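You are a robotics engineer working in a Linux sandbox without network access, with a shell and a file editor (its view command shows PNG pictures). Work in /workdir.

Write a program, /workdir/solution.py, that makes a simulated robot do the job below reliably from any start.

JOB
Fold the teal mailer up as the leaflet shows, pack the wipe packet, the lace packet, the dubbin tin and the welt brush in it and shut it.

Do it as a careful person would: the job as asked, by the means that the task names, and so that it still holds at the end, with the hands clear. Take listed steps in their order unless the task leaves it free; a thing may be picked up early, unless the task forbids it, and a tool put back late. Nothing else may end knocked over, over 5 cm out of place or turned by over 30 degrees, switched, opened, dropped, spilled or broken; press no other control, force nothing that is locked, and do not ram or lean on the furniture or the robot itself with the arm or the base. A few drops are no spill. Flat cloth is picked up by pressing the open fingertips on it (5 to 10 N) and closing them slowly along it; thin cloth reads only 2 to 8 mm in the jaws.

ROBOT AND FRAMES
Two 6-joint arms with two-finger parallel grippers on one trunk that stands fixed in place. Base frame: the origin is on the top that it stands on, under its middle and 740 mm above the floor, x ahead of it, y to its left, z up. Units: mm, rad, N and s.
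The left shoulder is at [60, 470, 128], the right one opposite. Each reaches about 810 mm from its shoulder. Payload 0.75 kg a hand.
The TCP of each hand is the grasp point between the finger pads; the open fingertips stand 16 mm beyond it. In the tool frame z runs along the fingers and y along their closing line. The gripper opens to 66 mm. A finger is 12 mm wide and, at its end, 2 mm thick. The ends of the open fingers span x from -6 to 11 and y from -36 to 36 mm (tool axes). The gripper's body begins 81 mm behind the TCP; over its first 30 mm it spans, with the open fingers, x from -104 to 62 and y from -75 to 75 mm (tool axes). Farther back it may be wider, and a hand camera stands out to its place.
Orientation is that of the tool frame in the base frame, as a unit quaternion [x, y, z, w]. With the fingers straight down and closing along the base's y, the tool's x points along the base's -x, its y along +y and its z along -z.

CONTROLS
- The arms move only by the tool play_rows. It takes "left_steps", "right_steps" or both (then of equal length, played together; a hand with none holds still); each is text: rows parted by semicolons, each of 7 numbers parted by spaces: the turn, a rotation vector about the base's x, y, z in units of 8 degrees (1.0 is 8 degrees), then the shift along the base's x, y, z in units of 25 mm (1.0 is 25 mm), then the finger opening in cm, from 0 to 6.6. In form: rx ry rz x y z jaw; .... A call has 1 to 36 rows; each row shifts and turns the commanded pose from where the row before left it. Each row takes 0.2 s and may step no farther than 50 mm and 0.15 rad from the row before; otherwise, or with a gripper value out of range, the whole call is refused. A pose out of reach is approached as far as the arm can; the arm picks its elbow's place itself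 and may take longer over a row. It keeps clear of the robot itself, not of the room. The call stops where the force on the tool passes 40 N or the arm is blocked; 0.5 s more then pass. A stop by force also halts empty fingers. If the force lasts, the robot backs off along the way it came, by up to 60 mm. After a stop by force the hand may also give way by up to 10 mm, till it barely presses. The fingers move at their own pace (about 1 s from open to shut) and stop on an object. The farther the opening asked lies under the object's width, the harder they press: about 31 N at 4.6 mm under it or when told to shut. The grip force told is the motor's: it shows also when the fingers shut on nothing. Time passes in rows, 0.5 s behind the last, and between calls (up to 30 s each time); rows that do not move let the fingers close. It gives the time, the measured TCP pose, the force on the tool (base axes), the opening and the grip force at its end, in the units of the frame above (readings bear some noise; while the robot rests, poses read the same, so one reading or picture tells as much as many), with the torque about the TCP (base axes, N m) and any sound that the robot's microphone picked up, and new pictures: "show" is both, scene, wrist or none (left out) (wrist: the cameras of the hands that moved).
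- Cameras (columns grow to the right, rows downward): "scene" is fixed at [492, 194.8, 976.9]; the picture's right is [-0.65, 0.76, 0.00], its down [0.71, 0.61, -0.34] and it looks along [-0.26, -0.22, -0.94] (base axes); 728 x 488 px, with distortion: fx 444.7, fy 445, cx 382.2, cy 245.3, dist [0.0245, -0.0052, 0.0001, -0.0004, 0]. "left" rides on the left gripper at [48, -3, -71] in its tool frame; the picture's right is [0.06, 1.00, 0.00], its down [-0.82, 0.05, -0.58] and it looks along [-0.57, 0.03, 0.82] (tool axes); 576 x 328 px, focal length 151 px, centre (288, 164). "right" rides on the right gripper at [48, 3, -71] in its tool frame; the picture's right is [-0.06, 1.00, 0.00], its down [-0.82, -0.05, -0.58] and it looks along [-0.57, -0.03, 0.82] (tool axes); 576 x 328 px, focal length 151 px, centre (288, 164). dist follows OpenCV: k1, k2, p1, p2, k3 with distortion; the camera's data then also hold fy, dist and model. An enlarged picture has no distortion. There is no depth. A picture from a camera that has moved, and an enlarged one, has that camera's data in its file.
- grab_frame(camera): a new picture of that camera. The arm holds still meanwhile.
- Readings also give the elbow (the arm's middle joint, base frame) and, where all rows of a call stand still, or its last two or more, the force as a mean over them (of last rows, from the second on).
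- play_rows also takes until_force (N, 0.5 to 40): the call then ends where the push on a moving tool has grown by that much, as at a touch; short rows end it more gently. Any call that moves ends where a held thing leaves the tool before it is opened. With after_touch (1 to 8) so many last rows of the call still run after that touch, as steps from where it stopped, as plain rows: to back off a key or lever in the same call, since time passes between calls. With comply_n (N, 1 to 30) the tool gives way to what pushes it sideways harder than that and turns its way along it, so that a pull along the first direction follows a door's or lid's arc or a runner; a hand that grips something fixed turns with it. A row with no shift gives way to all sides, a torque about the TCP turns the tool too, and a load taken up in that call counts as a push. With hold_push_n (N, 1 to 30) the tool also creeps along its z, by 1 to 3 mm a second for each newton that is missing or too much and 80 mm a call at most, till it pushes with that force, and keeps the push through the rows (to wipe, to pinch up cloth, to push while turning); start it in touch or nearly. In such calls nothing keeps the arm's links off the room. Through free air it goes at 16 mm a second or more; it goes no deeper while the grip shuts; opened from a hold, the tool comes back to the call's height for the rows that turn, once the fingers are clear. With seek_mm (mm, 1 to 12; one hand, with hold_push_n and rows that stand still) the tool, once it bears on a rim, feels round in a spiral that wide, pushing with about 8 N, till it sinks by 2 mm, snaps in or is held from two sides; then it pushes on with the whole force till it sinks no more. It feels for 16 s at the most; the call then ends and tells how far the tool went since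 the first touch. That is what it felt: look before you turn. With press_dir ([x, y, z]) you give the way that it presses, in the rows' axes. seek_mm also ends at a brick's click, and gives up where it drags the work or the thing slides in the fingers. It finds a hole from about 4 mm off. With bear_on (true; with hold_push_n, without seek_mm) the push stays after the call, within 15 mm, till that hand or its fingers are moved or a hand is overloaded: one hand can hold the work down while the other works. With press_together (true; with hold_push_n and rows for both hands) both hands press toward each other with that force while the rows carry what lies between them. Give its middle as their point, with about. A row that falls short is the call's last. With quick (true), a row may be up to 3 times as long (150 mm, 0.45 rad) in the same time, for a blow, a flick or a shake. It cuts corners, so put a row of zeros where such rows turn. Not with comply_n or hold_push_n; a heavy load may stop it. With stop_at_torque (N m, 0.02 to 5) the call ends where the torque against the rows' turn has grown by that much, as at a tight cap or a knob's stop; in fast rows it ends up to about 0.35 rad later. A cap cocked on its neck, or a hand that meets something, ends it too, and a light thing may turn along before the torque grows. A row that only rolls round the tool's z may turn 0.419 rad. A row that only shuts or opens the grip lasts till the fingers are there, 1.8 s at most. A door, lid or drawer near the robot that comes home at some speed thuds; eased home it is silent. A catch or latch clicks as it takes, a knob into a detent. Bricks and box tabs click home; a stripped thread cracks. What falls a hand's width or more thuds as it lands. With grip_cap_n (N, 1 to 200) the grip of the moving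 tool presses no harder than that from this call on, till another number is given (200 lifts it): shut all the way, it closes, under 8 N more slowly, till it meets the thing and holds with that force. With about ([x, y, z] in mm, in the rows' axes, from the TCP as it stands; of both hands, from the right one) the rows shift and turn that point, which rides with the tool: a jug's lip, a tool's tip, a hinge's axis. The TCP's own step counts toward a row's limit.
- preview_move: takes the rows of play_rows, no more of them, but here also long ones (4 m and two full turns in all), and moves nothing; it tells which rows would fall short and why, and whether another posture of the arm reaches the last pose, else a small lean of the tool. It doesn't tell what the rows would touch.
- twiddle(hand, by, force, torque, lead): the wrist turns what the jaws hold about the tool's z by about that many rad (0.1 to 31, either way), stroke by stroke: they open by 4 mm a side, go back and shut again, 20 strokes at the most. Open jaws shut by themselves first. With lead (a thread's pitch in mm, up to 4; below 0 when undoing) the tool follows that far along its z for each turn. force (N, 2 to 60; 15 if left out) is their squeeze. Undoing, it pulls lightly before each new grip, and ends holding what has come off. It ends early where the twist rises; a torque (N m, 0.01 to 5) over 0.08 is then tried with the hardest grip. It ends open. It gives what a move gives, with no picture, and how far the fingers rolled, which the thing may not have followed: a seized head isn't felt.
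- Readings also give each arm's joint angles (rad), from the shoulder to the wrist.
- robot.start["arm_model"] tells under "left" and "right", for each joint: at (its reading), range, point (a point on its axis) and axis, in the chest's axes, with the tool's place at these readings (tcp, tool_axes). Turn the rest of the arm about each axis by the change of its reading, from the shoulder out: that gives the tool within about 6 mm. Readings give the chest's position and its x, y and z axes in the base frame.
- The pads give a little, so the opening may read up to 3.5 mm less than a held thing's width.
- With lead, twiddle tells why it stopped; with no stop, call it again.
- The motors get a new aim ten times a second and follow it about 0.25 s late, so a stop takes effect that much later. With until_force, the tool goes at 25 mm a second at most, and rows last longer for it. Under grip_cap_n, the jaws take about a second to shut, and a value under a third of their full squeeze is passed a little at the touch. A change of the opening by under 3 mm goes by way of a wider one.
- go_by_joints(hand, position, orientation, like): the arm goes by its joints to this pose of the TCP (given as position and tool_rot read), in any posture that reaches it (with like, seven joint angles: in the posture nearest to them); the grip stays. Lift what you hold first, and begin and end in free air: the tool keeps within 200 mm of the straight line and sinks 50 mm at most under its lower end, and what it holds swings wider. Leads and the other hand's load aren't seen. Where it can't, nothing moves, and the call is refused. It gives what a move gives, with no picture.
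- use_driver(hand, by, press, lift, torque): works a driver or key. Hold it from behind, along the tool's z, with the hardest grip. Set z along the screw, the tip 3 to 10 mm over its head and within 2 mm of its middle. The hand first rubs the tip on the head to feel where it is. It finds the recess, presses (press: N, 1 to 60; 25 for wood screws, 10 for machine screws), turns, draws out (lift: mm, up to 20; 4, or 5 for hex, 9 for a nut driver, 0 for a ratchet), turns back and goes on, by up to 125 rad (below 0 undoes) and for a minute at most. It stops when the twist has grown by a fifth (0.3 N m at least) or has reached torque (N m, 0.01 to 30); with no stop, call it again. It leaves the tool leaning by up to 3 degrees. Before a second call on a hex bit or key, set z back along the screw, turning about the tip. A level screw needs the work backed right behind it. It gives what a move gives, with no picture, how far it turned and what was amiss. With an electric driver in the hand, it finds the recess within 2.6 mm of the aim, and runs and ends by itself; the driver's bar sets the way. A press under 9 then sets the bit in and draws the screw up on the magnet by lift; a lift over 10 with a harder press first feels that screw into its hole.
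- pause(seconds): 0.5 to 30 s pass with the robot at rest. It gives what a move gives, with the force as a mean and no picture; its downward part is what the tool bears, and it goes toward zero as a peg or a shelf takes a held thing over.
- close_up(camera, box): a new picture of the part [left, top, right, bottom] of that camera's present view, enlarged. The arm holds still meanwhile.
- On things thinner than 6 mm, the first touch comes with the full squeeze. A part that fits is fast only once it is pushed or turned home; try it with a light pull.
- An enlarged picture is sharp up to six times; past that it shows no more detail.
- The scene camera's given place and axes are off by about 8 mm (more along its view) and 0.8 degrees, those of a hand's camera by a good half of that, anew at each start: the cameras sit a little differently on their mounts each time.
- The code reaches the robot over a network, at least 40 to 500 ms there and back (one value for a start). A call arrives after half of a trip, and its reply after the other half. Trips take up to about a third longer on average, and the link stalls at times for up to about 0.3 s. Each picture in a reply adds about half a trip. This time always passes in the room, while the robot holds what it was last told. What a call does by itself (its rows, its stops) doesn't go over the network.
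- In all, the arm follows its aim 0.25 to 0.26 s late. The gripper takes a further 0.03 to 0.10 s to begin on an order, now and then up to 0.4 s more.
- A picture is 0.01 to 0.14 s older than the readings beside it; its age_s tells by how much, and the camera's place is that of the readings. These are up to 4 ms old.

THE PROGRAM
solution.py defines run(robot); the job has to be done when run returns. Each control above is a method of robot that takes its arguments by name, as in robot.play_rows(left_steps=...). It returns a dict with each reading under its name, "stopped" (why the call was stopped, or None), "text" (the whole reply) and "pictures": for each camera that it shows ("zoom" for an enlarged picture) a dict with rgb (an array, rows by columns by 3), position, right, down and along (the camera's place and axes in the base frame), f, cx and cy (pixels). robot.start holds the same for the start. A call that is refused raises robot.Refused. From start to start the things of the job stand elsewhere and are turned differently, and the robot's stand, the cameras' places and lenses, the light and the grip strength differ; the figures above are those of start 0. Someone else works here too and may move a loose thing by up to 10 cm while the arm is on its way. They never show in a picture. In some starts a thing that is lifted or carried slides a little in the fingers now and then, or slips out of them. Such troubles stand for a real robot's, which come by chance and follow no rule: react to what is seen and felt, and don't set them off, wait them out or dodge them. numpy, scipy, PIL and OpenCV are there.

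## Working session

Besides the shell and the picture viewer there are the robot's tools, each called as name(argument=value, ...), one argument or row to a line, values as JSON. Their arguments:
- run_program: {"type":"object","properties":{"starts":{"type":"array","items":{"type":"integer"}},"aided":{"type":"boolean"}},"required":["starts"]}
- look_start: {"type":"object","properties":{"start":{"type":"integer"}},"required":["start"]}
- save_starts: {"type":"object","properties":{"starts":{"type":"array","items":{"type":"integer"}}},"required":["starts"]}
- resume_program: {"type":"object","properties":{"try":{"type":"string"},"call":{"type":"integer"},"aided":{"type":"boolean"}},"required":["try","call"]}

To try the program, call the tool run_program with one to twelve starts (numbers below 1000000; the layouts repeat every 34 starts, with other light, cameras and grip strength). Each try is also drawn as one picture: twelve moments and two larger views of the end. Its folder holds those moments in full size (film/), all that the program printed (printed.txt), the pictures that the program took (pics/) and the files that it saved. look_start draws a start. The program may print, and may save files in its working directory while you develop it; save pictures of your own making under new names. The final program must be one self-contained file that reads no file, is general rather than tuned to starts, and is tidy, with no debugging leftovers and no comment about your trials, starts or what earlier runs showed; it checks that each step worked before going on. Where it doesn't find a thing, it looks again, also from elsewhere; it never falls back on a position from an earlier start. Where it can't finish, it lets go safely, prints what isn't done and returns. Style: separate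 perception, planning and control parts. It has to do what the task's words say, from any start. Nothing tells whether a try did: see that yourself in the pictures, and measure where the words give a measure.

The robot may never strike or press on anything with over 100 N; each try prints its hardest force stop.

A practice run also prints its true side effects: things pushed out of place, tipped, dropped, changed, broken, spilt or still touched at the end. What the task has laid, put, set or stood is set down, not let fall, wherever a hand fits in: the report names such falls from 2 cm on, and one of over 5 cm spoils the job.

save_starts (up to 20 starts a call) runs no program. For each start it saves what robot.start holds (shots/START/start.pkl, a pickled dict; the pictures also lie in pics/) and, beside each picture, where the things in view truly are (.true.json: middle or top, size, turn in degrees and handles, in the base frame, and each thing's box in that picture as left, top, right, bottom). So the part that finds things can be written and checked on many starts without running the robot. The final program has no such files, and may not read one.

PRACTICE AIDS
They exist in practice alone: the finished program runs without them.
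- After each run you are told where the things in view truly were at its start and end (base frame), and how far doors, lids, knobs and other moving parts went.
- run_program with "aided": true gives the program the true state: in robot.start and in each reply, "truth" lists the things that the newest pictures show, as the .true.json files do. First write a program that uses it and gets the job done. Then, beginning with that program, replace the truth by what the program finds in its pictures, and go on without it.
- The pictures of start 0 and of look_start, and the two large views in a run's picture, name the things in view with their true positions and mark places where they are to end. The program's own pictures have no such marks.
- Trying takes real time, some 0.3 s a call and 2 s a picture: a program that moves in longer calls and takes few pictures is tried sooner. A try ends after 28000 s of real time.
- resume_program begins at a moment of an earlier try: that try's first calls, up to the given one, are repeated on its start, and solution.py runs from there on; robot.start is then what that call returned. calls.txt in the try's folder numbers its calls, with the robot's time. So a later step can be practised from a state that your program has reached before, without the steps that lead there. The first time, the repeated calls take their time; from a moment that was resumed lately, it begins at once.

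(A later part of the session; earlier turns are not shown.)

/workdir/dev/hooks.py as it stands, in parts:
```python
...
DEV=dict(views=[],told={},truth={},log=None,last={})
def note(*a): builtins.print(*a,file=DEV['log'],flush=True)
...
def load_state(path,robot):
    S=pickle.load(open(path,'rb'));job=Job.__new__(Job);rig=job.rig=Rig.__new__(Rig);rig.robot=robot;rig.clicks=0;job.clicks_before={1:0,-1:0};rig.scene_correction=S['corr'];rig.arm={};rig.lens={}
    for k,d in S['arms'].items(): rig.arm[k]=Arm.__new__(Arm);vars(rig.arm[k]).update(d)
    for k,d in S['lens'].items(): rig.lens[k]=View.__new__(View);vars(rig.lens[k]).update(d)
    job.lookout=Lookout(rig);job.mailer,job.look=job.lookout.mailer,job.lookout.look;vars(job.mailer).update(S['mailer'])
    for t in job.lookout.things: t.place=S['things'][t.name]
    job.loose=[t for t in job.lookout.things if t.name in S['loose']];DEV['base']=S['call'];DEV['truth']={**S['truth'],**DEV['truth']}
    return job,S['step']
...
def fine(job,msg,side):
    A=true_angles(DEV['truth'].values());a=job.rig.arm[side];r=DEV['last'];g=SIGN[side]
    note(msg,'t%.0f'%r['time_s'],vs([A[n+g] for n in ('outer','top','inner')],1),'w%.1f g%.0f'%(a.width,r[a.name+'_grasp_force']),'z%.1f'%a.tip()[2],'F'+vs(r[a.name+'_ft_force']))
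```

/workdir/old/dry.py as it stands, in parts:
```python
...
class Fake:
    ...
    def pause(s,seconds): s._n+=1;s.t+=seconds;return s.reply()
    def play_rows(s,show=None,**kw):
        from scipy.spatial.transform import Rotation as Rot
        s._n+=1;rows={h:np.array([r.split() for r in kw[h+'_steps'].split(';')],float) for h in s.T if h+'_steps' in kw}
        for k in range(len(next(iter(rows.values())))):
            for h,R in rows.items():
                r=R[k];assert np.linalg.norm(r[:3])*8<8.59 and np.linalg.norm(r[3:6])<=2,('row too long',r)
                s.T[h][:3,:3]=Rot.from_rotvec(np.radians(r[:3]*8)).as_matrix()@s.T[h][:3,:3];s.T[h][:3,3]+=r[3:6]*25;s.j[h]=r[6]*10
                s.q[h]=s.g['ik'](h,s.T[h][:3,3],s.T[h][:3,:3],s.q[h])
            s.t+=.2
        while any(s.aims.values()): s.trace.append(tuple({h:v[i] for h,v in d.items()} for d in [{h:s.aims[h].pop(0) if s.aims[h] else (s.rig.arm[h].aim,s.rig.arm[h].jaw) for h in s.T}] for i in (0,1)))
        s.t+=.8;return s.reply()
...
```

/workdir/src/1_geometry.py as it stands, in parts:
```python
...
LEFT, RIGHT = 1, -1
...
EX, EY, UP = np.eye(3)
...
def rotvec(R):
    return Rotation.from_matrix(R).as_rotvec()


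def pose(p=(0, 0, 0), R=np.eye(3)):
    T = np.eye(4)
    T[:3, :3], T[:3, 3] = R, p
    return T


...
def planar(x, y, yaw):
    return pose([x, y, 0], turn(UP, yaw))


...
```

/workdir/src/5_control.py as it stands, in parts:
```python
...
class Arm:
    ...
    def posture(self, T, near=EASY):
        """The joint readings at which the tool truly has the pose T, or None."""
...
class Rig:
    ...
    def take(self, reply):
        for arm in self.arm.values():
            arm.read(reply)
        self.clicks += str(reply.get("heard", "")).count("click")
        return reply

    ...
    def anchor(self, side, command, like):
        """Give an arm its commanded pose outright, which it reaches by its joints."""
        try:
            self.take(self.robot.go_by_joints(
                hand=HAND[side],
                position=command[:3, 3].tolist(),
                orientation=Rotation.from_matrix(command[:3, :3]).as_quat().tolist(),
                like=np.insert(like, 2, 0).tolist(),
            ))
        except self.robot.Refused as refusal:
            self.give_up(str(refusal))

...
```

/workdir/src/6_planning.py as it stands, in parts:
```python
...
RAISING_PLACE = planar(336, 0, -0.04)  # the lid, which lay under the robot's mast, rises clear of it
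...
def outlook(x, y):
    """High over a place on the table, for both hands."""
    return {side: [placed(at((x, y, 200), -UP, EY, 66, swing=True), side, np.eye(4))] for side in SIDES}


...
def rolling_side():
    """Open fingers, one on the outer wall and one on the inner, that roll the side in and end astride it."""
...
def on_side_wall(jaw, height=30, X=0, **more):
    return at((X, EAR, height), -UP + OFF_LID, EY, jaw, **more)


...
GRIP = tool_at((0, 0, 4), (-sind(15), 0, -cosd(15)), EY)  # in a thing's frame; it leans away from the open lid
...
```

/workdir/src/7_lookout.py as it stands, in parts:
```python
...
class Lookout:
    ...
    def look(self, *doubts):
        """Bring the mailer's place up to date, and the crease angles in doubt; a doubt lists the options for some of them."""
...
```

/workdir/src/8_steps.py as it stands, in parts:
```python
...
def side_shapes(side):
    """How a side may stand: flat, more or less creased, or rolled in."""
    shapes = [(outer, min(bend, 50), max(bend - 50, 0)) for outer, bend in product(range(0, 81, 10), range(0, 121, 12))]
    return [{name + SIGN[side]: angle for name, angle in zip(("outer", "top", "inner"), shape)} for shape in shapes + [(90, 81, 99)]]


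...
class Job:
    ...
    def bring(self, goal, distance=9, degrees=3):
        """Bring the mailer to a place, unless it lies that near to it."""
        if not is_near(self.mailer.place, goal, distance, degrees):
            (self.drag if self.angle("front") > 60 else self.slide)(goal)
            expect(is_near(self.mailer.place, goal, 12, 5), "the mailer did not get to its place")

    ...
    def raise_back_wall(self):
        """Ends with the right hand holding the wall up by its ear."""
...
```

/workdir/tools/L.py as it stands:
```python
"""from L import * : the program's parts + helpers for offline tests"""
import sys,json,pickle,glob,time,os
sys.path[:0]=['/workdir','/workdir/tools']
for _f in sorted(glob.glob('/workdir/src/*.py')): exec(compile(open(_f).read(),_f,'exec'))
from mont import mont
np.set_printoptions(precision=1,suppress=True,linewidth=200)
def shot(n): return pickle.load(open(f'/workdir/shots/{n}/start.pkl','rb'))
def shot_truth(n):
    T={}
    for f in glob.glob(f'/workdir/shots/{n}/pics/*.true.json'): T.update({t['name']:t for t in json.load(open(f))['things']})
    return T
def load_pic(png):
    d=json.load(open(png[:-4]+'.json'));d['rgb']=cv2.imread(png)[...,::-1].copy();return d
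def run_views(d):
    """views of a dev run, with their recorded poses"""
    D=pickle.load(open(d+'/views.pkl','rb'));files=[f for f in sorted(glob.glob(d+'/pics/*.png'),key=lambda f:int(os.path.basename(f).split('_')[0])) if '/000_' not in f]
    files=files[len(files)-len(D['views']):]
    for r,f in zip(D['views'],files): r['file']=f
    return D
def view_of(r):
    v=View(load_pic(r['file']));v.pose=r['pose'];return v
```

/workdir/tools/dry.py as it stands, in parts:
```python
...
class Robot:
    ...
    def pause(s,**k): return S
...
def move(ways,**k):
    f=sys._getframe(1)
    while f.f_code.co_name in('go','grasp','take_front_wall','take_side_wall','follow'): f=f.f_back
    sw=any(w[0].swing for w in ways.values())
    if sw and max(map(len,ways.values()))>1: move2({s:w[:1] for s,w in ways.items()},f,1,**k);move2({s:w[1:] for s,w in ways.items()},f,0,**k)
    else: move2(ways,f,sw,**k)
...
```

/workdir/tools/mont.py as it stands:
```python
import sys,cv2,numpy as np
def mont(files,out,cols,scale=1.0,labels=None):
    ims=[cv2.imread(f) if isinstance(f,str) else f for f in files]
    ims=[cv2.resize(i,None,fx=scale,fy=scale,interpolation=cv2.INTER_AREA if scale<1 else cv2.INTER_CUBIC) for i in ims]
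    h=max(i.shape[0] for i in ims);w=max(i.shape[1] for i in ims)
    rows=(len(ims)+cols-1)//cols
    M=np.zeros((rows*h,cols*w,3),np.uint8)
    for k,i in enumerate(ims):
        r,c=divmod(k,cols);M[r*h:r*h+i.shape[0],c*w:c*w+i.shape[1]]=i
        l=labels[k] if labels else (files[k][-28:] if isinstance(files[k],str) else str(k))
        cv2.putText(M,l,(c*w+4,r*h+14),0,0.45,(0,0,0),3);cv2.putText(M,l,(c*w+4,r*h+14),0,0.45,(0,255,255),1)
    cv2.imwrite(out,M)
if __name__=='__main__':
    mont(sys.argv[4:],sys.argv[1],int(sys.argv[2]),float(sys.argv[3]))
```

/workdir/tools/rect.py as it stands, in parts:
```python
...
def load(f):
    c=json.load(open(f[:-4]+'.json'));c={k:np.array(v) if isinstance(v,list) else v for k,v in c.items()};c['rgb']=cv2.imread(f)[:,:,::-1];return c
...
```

```bash
cd /workdir; grep "^STEP 9" runs/064_start3/log.txt; cat > dev/e.py <<'E'
def squeezed(job,side):
    go=partial(_go,job);rig=job.rig
    ready,roll=rolling_side();go(side,ready,settle=True);go(side,roll,speed=50,grip_cap_n=200)
    for _ in range(4):
        go(side,[on_side_wall(22,20)],speed=40,hold=2);go(side,[on_side_wall(0,20)],hold=4);fine(job,'squeeze',side)
        if rig.arm[side].width<10.5: break
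@dev
def run(robot):
    job,_=load_state('/workdir/runs/064_start3/state9.pkl',robot);DEV['job']=job;rig=job.rig;side=LEFT;go=partial(_go,job)
    job.look(side_shapes(LEFT));job.bring(RAISING_PLACE,6);job.raise_back_wall();squeezed(job,side)
    for cap,push in ((200,18),(16,18),(11,18),(7,14)):
        go(side,[on_side_wall(0,20,push=-push*UP,rows=3)],grip_cap_n=cap);fine(job,f'cap{cap}',side)
        for _ in range(3): rig.take(robot.pause(seconds=3));fine(job,'   ',side)
        if rig.clicks: break
    go(side,[on_side_wall(0,20,rows=2),on_side_wall(26,20)],hold=2,grip_cap_n=200);fine(job,'open',side)
E
./mk; tools/sl 064 3 10 "seat_t|HEARD"; tools/sl 064 3 9 "roll_side:161[45]|HEARD"
```

```text
STEP 9 raise the back wall and roll the left side in #237 t430
 seat_tabs:1625 #312 l(-1 93 73) e(-1 -0 1) F(-2 3 -1) w0 | (342 2 2) 2  back=83 bear-=85
 seat_tabs:1626 #313 l(-0 93 67) e(-0 -1 3) F(0 -1 1) w0
  HEARD click, click
 seat_tabs:1628 #314 l(-0 93 66) e(-0 -1 2) F(1 -1 18) w0 inner+=98 top+=81
 seat_tabs:1631 #315 l(-2 93 113) e(-2 -0 -1) F(2 -1 -1) w0 | (342 3 2) 2 
 roll_side:1614 #296 l(-0 94 24) e(-0 -1 4) F(-1 1 1) w26 inner+=102 top+=77
 roll_side:1615 #297 l(-2 96 89) e(-2 1 -1) F(0 -1 -2) w26
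```

resume_program(
  try="064_start3",
  call=237,
  aided=true,
)

```text
start 3: the program ran to its end; ended at 529 s after 61 calls; force stops 0; side effects: kit mailer left back ear is still touched; picture: runs/066_start3/film.png
truly, at the start (base frame, mm): teal mailer middle [362.0, 10.0, 2.0], turned 106.0 degrees; wipe packet middle [382.0, 429.0, 9.0], turned 127.0 degrees; teal mailer inside top [358.0, 9.0, 3.0], turned 106.0 degrees; lace packet middle [366.0, 320.0, 9.0], turned 166.0 degrees; dubbin tin middle [418.0, -331.0, 9.0], turned 132.0 degrees; welt brush middle [201.0, -234.0, 10.0], turned -21.0 degrees; teal mailer right inner wall middle [307.0, 198.0, 2.0], turned to 0.0 degrees (shut 90.0, open 0.0); teal mailer right wall top middle [316.0, 166.0, 2.0], turned to 0.0 degrees (shut 90.0, open 0.0); teal mailer right front ear middle [413.0, 151.0, 2.0], turned to -0.0 degrees (shut 90.0, open 0.0); teal mailer right outer wall middle [326.0, 134.0, 2.0], turned to -0.0 degrees (shut 90.0, open 0.0); teal mailer right back ear middle [244.0, 101.0, 2.0], turned to 0.0 degrees (shut 90.0, open 0.0); teal mailer left back ear middle [311.0, -131.0, 2.0], turned to 0.0 degrees (shut 90.0, open 0.0); teal mailer left lid wing middle [222.0, -145.0, 2.0], turned to 0.0 degrees (shut 90.0, open 0.0); teal mailer back wall middle [276.0, -15.0, 2.0], turned to -0.0 degrees (shut 90.0, open 0.0); teal mailer lid middle [192.0, -40.0, 2.0], turned to -0.0 degrees (shut 90.0, open 0.0); teal mailer front wall middle [448.0, 35.0, 2.0], turned to 0.0 degrees (shut 90.0, open 0.0)
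truly, at the end (base frame, mm): teal mailer middle [340.0, 0.0, 2.0], turned 92.0 degrees; wipe packet middle [382.0, 429.0, 9.0], turned 127.0 degrees; teal mailer inside top [336.0, -1.0, 3.0], turned 92.0 degrees; lace packet middle [366.0, 320.0, 9.0], turned 166.0 degrees; dubbin tin middle [418.0, -331.0, 9.0], turned 132.0 degrees; welt brush middle [141.0, -280.0, 10.0], turned -45.0 degrees; teal mailer right inner wall middle [336.0, 91.0, 34.0], turned to 99.0 degrees (shut 90.0, open 0.0); teal mailer right outer wall middle [336.0, 98.0, 32.0], turned to 89.6 degrees (shut 90.0, open 0.0); teal mailer right wall top middle [336.0, 95.0, 63.0], turned to 80.2 degrees (shut 90.0, open 0.0); teal mailer left back ear middle [310.0, -99.0, 32.0], turned to 85.6 degrees (shut 90.0, open 0.0); teal mailer right front ear middle [372.0, 96.0, 33.0], turned to 89.5 degrees (shut 90.0, open 0.0); teal mailer right back ear middle [302.0, 93.0, 32.0], turned to 89.5 degrees (shut 90.0, open 0.0); teal mailer left front ear middle [380.0, -93.0, 33.0], turned to 90.5 degrees (shut 90.0, open 0.0); teal mailer left outer wall middle [346.0, -129.0, 2.0], turned to 0.3 degrees (shut 90.0, open 0.0); teal mailer left wall top middle [347.0, -163.0, 2.0], turned to 0.2 degrees (shut 90.0, open 0.0); teal mailer left lid wing middle [281.0, -113.0, 121.0], turned to 1.0 degrees (shut 90.0, open 0.0)
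truly, parts that move: teal mailer right inner wall turns from 90 (shut) to 0 (open) degrees: 0 at the start, 0 to 109 on the way, 99 at the end; teal mailer right wall top turns from 90 (shut) to 0 (open) degrees: 0 at the start, 0 to 96.3 on the way, 80.2 at the end; teal mailer right front ear turns from 90 (shut) to 0 (open) degrees: -0 at the start, -76.7 to 130.1 on the way, 89.5 at the end; teal mailer right outer wall turns from 90 (shut) to 0 (open) degrees: -0 at the start, -0 to 89.9 on the way, 89.6 at the end; teal mailer right back ear turns from 90 (shut) to 0 (open) degrees: 0 at the start, 0 to 89.8 on the way, 89.5 at the end; teal mailer left back ear turns from 90 (shut) to 0 (open) degrees: 0 at the start, 0 to 91.9 on the way, 85.6 at the end; teal mailer left lid wing turns from 90 (shut) to 0 (open) degrees: 0 at the start, 0 to 1.1 on the way, 1 at the end; teal mailer back wall turns from 90 (shut) to 0 (open) degrees: -0 at the start, -0.3 to 90 on the way, 89.3 at the end
```

```bash
cd /workdir && ./lg | grep -v "^ [a-zL]" | cut -c1-150; for s in 0 6 16 30 31 2 12 25; do echo "== $s"; tools/sl 064 $s 9 "roll_side:16(07|1[04])|HEARD" 6 | sed 's/.*) w/w/' | tr '\n' ';' | sed 's/| ([^)]*) -*[0-9]* //g'; echo; done
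```

```text
== runs/066_start3
squeeze t511 (88.9 86.7 78.6) w18.6 g29 z25.7 F(-3 2 4)
squeeze t514 (89.9 71.2 109.0) w8.1 g33 z24.1 F(-2 1 1)
cap200 t516 (89.9 72.0 108.2) w8.1 g33 z23.9 F(3 -4 29)
    t520 (89.8 75.9 104.4) w8.1 g33 z23.5 F(3 -5 28)
    t524 (89.7 79.1 101.3) w8.1 g33 z23.1 F(3 -5 26)
  HEARD click, click
    t527 (89.7 80.2 100.2) w8.1 g33 z23.0 F(2 -4 27)
open t529 (89.6 80.2 99.0) w26.3 g0 z24.0 F(-2 1 -2)
END t=529 real=175 cpu=10
== 0
w20  inner+=76 outer+=89 top+=89;w17 bear+=90 inner+=87 top+=80;w8  top+=72;w26 inner+=104 top+=75;
== 6
w21  bear-=85 inner+=72 outer+=89 top+=91;w9  bear-=85 inner+=109 top+=71;w26 inner+=102 top+=77;
== 16
w20 inner+=72 outer+=89 top+=91;w8  bear-=84 inner+=104 top+=76;w26  inner+=102 top+=78;
== 30
w22  inner+=68 outer+=89 top+=94;w21 inner+=71 top+=92;w9  inner+=108 top+=72;w27 inner+=101 top+=78;
== 31
w21  inner+=63 outer+=89 top+=98;w21 inner+=68 top+=94;w20 inner+=72 top+=92;w19 inner+=74 top+=90;w16  inner+=88 top+=80;  HEARD click, click;
== 2
w21  inner+=64 outer+=89 top+=97;w21 inner+=67 top+=95;w19 inner+=75 top+=89;w18  inner+=83 top+=84;w8  inner+=110 top+=70;w26;
== 12
w21  inner+=71 outer+=89 top+=92;w18  inner+=80 top+=86;w8  bear-=87 inner+=113 top+=67;w26  inner+=94 top+=71;
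== 25
w22  inner+=64 outer+=89 top+=97;w21  inner+=68 top+=94;w20  inner+=77 top+=88;w18 inner+=86 top+=81;w9  inner+=111 top+=69;w26 inner+=109;
```

```bash
cd /workdir; sed -n 32,72p runs/064_start30/calls.txt | awk '{printf "%s:%s ",$1,$4}' | sed 's/play_rows/p/g;s/go_by_joints/J/g'; echo; python3 tools/mont.py view/a.png 2 1 $(ls runs/064_start30/pics/*scene* | sed -n 3p) $(ls runs/064_start30/pics/*zoom* | sed -n 3p); ls runs/064_start30/pics | sed -n 20,30p | tr '\n' ' '; sed -n 70,200p tools/dry.py
```

```text
32:p 33:p 34:p 35:p 36:p 37:p 38:close_up 39:p 40:p 41:p 42:p 43:p 44:p 45:p 46:p 47:p 48:p 49:p 50:p 51:p 52:p 53:p 54:p 55:p 56:J 57:p 58:p 59:p 60:p 61:J 62:p 63:p 64:p 65:p 66:p 67:p 68:p 69:close_up 70:p 71:p 72:p 
014_right.png 017_left.json 017_left.png 018_right.json 018_right.png 021_left.json 021_left.png 022_right.json 022_right.png 024_left.json 024_left.png     if within<50: where[thing.name]=near;print('    put',thing.name,near[:3,3])
    return where[thing.name]
eye.sight=sight
def survey():
    for ways in calibration_ways(job.mailer.place): rig.move({s:[w] for s,w in ways.items()})
job.survey=survey
SC={3:[{},{'back ear+':22},{},{'back ear+':95}],4:[{},{'back ear-':22},{},{'back ear-':95}],5:[{},{'front':25},{},{'front':86,'front ear+':-40,'front ear-':-40}],6:[{},{'front ear+':95}],7:[{},{'front ear-':95}],
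 8:[{},{'outer+':47,'top+':47,'inner+':5}],9:[{},{},{},{},{'back':80},{'back':87.5},{'outer+':90,'top+':82,'inner+':98,'back':85}],11:[{},{'outer-':47,'top-':47,'inner-':5}],12:[{},{},{'outer-':90,'top-':82,'inner-':98}],
 18:[{},{},{'tuck':56}],19:[{},{'lid':47,'wing+':88,'wing-':88}],20:[{},{'lid':97,'tuck':82}]}
_away=job.away
def away(*a):
    if script and 'back' not in script[0]: A.update(script[0])
    _away(*a)
job.away=away
for i,(title,step) in enumerate(job.steps()):
    if os.environ.get('ONLY') and i not in eval(os.environ['ONLY']):
        for u in SC.get(i,[]): A.update(u)
        job.mailer.place=SHUTTING_PLACE if i>=13 else ROLLING_PLACE if i>=10 else RAISING_PLACE if i>=9 else FOLDING_PLACE if i>=2 else job.mailer.place
        continue
    print(i,title);script[:]=SC.get(i,[])
    try: step()
    except Trouble as t: print('  !!!',t)Traceback (most recent call last):
  File "/workdir/tools/mont.py", line 14, in <module>
    mont(sys.argv[4:],sys.argv[1],int(sys.argv[2]),float(sys.argv[3]))
    ~~~~^^^^^^^^^^^^^^^^^^^^^^^^^^^^^^^^^^^^^^^^^^^^^^^^^^^^^^^^^^^^^^
  File "/workdir/tools/mont.py", line 4, in mont
    ims=[cv2.resize(i,None,fx=scale,fy=scale,interpolation=cv2.INTER_AREA if scale<1 else cv2.INTER_CUBIC) for i in ims]
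         ~~~~~~~~~~^^^^^^^^^^^^^^^^^^^^^^^^^^^^^^^^^^^^^^^^^^^^^^^^^^^^^^^^^^^^^^^^^^^^^^^^^^^^^^^^^^^^^^^
cv2.error: OpenCV(4.12.0) /io/opencv/modules/imgproc/src/resize.cpp:4208: error: (-215:Assertion failed) !ssize.empty() in function 'resize'
```

```bash
cd /workdir && cat > dev/e.py <<'E'
@dev
def run(robot):
    job=Job(robot);rig=job.rig;rig.move(outlook(210,330));arm=rig.arm[LEFT];out=[];shown=0
    def prev(T):
        A=arm.command;row=np.r_[np.degrees(rotvec(T[:3,:3]@A[:3,:3].T))/8,(T[:3,3]-A[:3,3])/25,6.6]
        return robot.preview_move(left_steps=' '.join('%.4f'%v for v in row))
    for x,y,yaw,h in ((144,301,-135,0),(144,301,45,0),(144,301,45,110),(144,301,-135,110),(60,330,90,0)):
        r=prev(pose(h*UP)@planar(x,y,np.radians(yaw))@GRIP);note(x,y,yaw,h,{k:v for k,v in r.items() if k not in('text','truth')})
    for x in (-20,30,80,130,180,230):
        for y in (150,200,250,300,350,420):
            for yaw in range(-120,121,40):
                T=planar(x,y,np.radians(yaw))@GRIP;q=arm.posture(T)
                if q is not None: out.append((x,y,yaw,q,prev(T)['text']))
    pickle.dump(out,open('prev.pkl','wb'))
E
./mk
```

```text
(no output)
```

run_program(
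  starts=[30],
)

```text
start 30: the program ran to its end; ended at 39 s after 251 calls; force stops 0; side effects: none; picture: runs/067_start30/film.png
truly, at the start (base frame, mm): teal mailer middle [271.0, -25.0, 2.0], turned 67.0 degrees; wipe packet middle [193.0, 244.0, 9.0], turned -153.0 degrees; teal mailer inside top [267.0, -24.0, 3.0], turned 67.0 degrees; lace packet middle [270.0, 376.0, 9.0], turned -27.0 degrees; dubbin tin middle [50.0, -204.0, 9.0], turned -74.0 degrees; welt brush middle [192.0, -307.0, 10.0], turned -14.0 degrees; teal mailer left front ear middle [305.0, -171.0, 2.0], turned to -0.0 degrees (shut 90.0, open 0.0); teal mailer right inner wall middle [347.0, 156.0, 2.0], turned to 0.0 degrees (shut 90.0, open 0.0); teal mailer right wall top middle [334.0, 125.0, 2.0], turned to 0.0 degrees (shut 90.0, open 0.0); teal mailer front wall middle [353.0, -60.0, 2.0], turned to 0.0 degrees (shut 90.0, open 0.0); teal mailer right outer wall middle [321.0, 94.0, 2.0], turned to -0.0 degrees (shut 90.0, open 0.0); teal mailer right back ear middle [237.0, 121.0, 2.0], turned to 0.0 degrees (shut 90.0, open 0.0); teal mailer left outer wall middle [220.0, -144.0, 2.0], turned to -0.0 degrees (shut 90.0, open 0.0); teal mailer left wall top middle [207.0, -175.0, 2.0], turned to 0.0 degrees (shut 90.0, open 0.0); teal mailer right front ear middle [399.0, 52.0, 2.0], turned to -0.0 degrees (shut 90.0, open 0.0); teal mailer left inner wall middle [194.0, -206.0, 2.0], turned to 0.0 degrees (shut 90.0, open 0.0)
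truly, at the end (base frame, mm): teal mailer middle [271.0, -25.0, 2.0], turned 67.0 degrees; wipe packet middle [193.0, 244.0, 9.0], turned -153.0 degrees; teal mailer inside top [267.0, -24.0, 3.0], turned 67.0 degrees; lace packet middle [270.0, 376.0, 9.0], turned -27.0 degrees; dubbin tin middle [50.0, -204.0, 9.0], turned -74.0 degrees; welt brush middle [192.0, -307.0, 10.0], turned -14.0 degrees; teal mailer left inner wall middle [194.0, -206.0, 2.0], turned to 0.0 degrees (shut 90.0, open 0.0); teal mailer left wall top middle [207.0, -175.0, 2.0], turned to 0.0 degrees (shut 90.0, open 0.0); teal mailer left outer wall middle [220.0, -144.0, 2.0], turned to -0.0 degrees (shut 90.0, open 0.0); teal mailer left front ear middle [305.0, -171.0, 2.0], turned to -0.0 degrees (shut 90.0, open 0.0); teal mailer right lid wing middle [149.0, 145.0, 2.0], turned to 0.0 degrees (shut 90.0, open 0.0); teal mailer right back ear middle [237.0, 121.0, 2.0], turned to 0.0 degrees (shut 90.0, open 0.0); teal mailer right inner wall middle [347.0, 156.0, 2.0], turned to 0.0 degrees (shut 90.0, open 0.0); teal mailer left back ear middle [142.0, -102.0, 2.0], turned to 0.0 degrees (shut 90.0, open 0.0); teal mailer right wall top middle [334.0, 125.0, 2.0], turned to 0.0 degrees (shut 90.0, open 0.0); teal mailer right outer wall middle [321.0, 94.0, 2.0], turned to -0.0 degrees (shut 90.0, open 0.0)
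truly, parts that move: teal mailer left front ear turns from 90 (shut) to 0 (open) degrees: -0 at the start, -0 to -0 on the way, -0 at the end; teal mailer right inner wall turns from 90 (shut) to 0 (open) degrees: 0 at the start, 0 to 0 on the way, 0 at the end; teal mailer right wall top turns from 90 (shut) to 0 (open) degrees: 0 at the start, 0 to 0 on the way, 0 at the end; teal mailer front wall turns from 90 (shut) to 0 (open) degrees: 0 at the start, 0 to 0 on the way, 0 at the end; teal mailer right outer wall turns from 90 (shut) to 0 (open) degrees: -0 at the start, -0 to -0 on the way, -0 at the end; teal mailer right back ear turns from 90 (shut) to 0 (open) degrees: 0 at the start, 0 to 0 on the way, 0 at the end; teal mailer left outer wall turns from 90 (shut) to 0 (open) degrees: -0 at the start, -0 to -0 on the way, -0 at the end; teal mailer left wall top turns from 90 (shut) to 0 (open) degrees: 0 at the start, 0 to 0 on the way, 0 at the end
```

```bash
cd /workdir && ./lg | cut -c1-400; python3 - <<'E'
import pickle,glob,re,collections
O=pickle.load(open(sorted(glob.glob('/workdir/runs/*/prev.pkl'))[-1],'rb'))
print(collections.Counter(re.sub(r'[-\d.]+','#',o[4])[:260] for o in O).most_common(6))
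E
```

```text
== runs/067_start30
144 301 -135 0 {'stopped': None, 'every row is in reach': '', 'pictures': {}}
144 301 45 0 {'stopped': None, 'every row is in reach': '', 'pictures': {}}
144 301 45 110 {'stopped': None, 'every row is in reach': '', 'pictures': {}}
144 301 -135 110 {'stopped': None, 'every row is in reach': '', 'pictures': {}}
60 330 90 0 {'stopped': None, 'left hand would fall short': "row 1 (row 1: the arm would meet the robot's body; short by 80.0 mm and 0.506 rad; no clear posture reaches the last pose from here; it does with the tool turned by [0.367, 0.349, -0.087] rad about the base axes)", 'pictures': {}}
END t=4 real=90 cpu=1
[('every row is in reach', 151), ("left hand would fall short: row # (row #: the arm would meet the robot's body; short by # mm and # rad; no clear posture reaches the last pose from here)", 47), ("left hand would fall short: row # (row #: the arm would meet the robot's body; short by # mm and # rad; no clear posture reaches the last pose from here; it does with the tool turned by [#, #, #] rad about the base axes)", 25), ('left hand would fall short: row # (row #: joint # at its end (# is at the shoulder); short by # mm and # rad; another posture of the arm reaches the last pose)', 14), ('left hand would fall short: row # (row #: joint # at its end (# is at the shoulder); short by # mm and # rad; no clear posture reaches the last pose from here; it does with the tool turned by [#, #, #] rad about the base axes)', 6)]
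```

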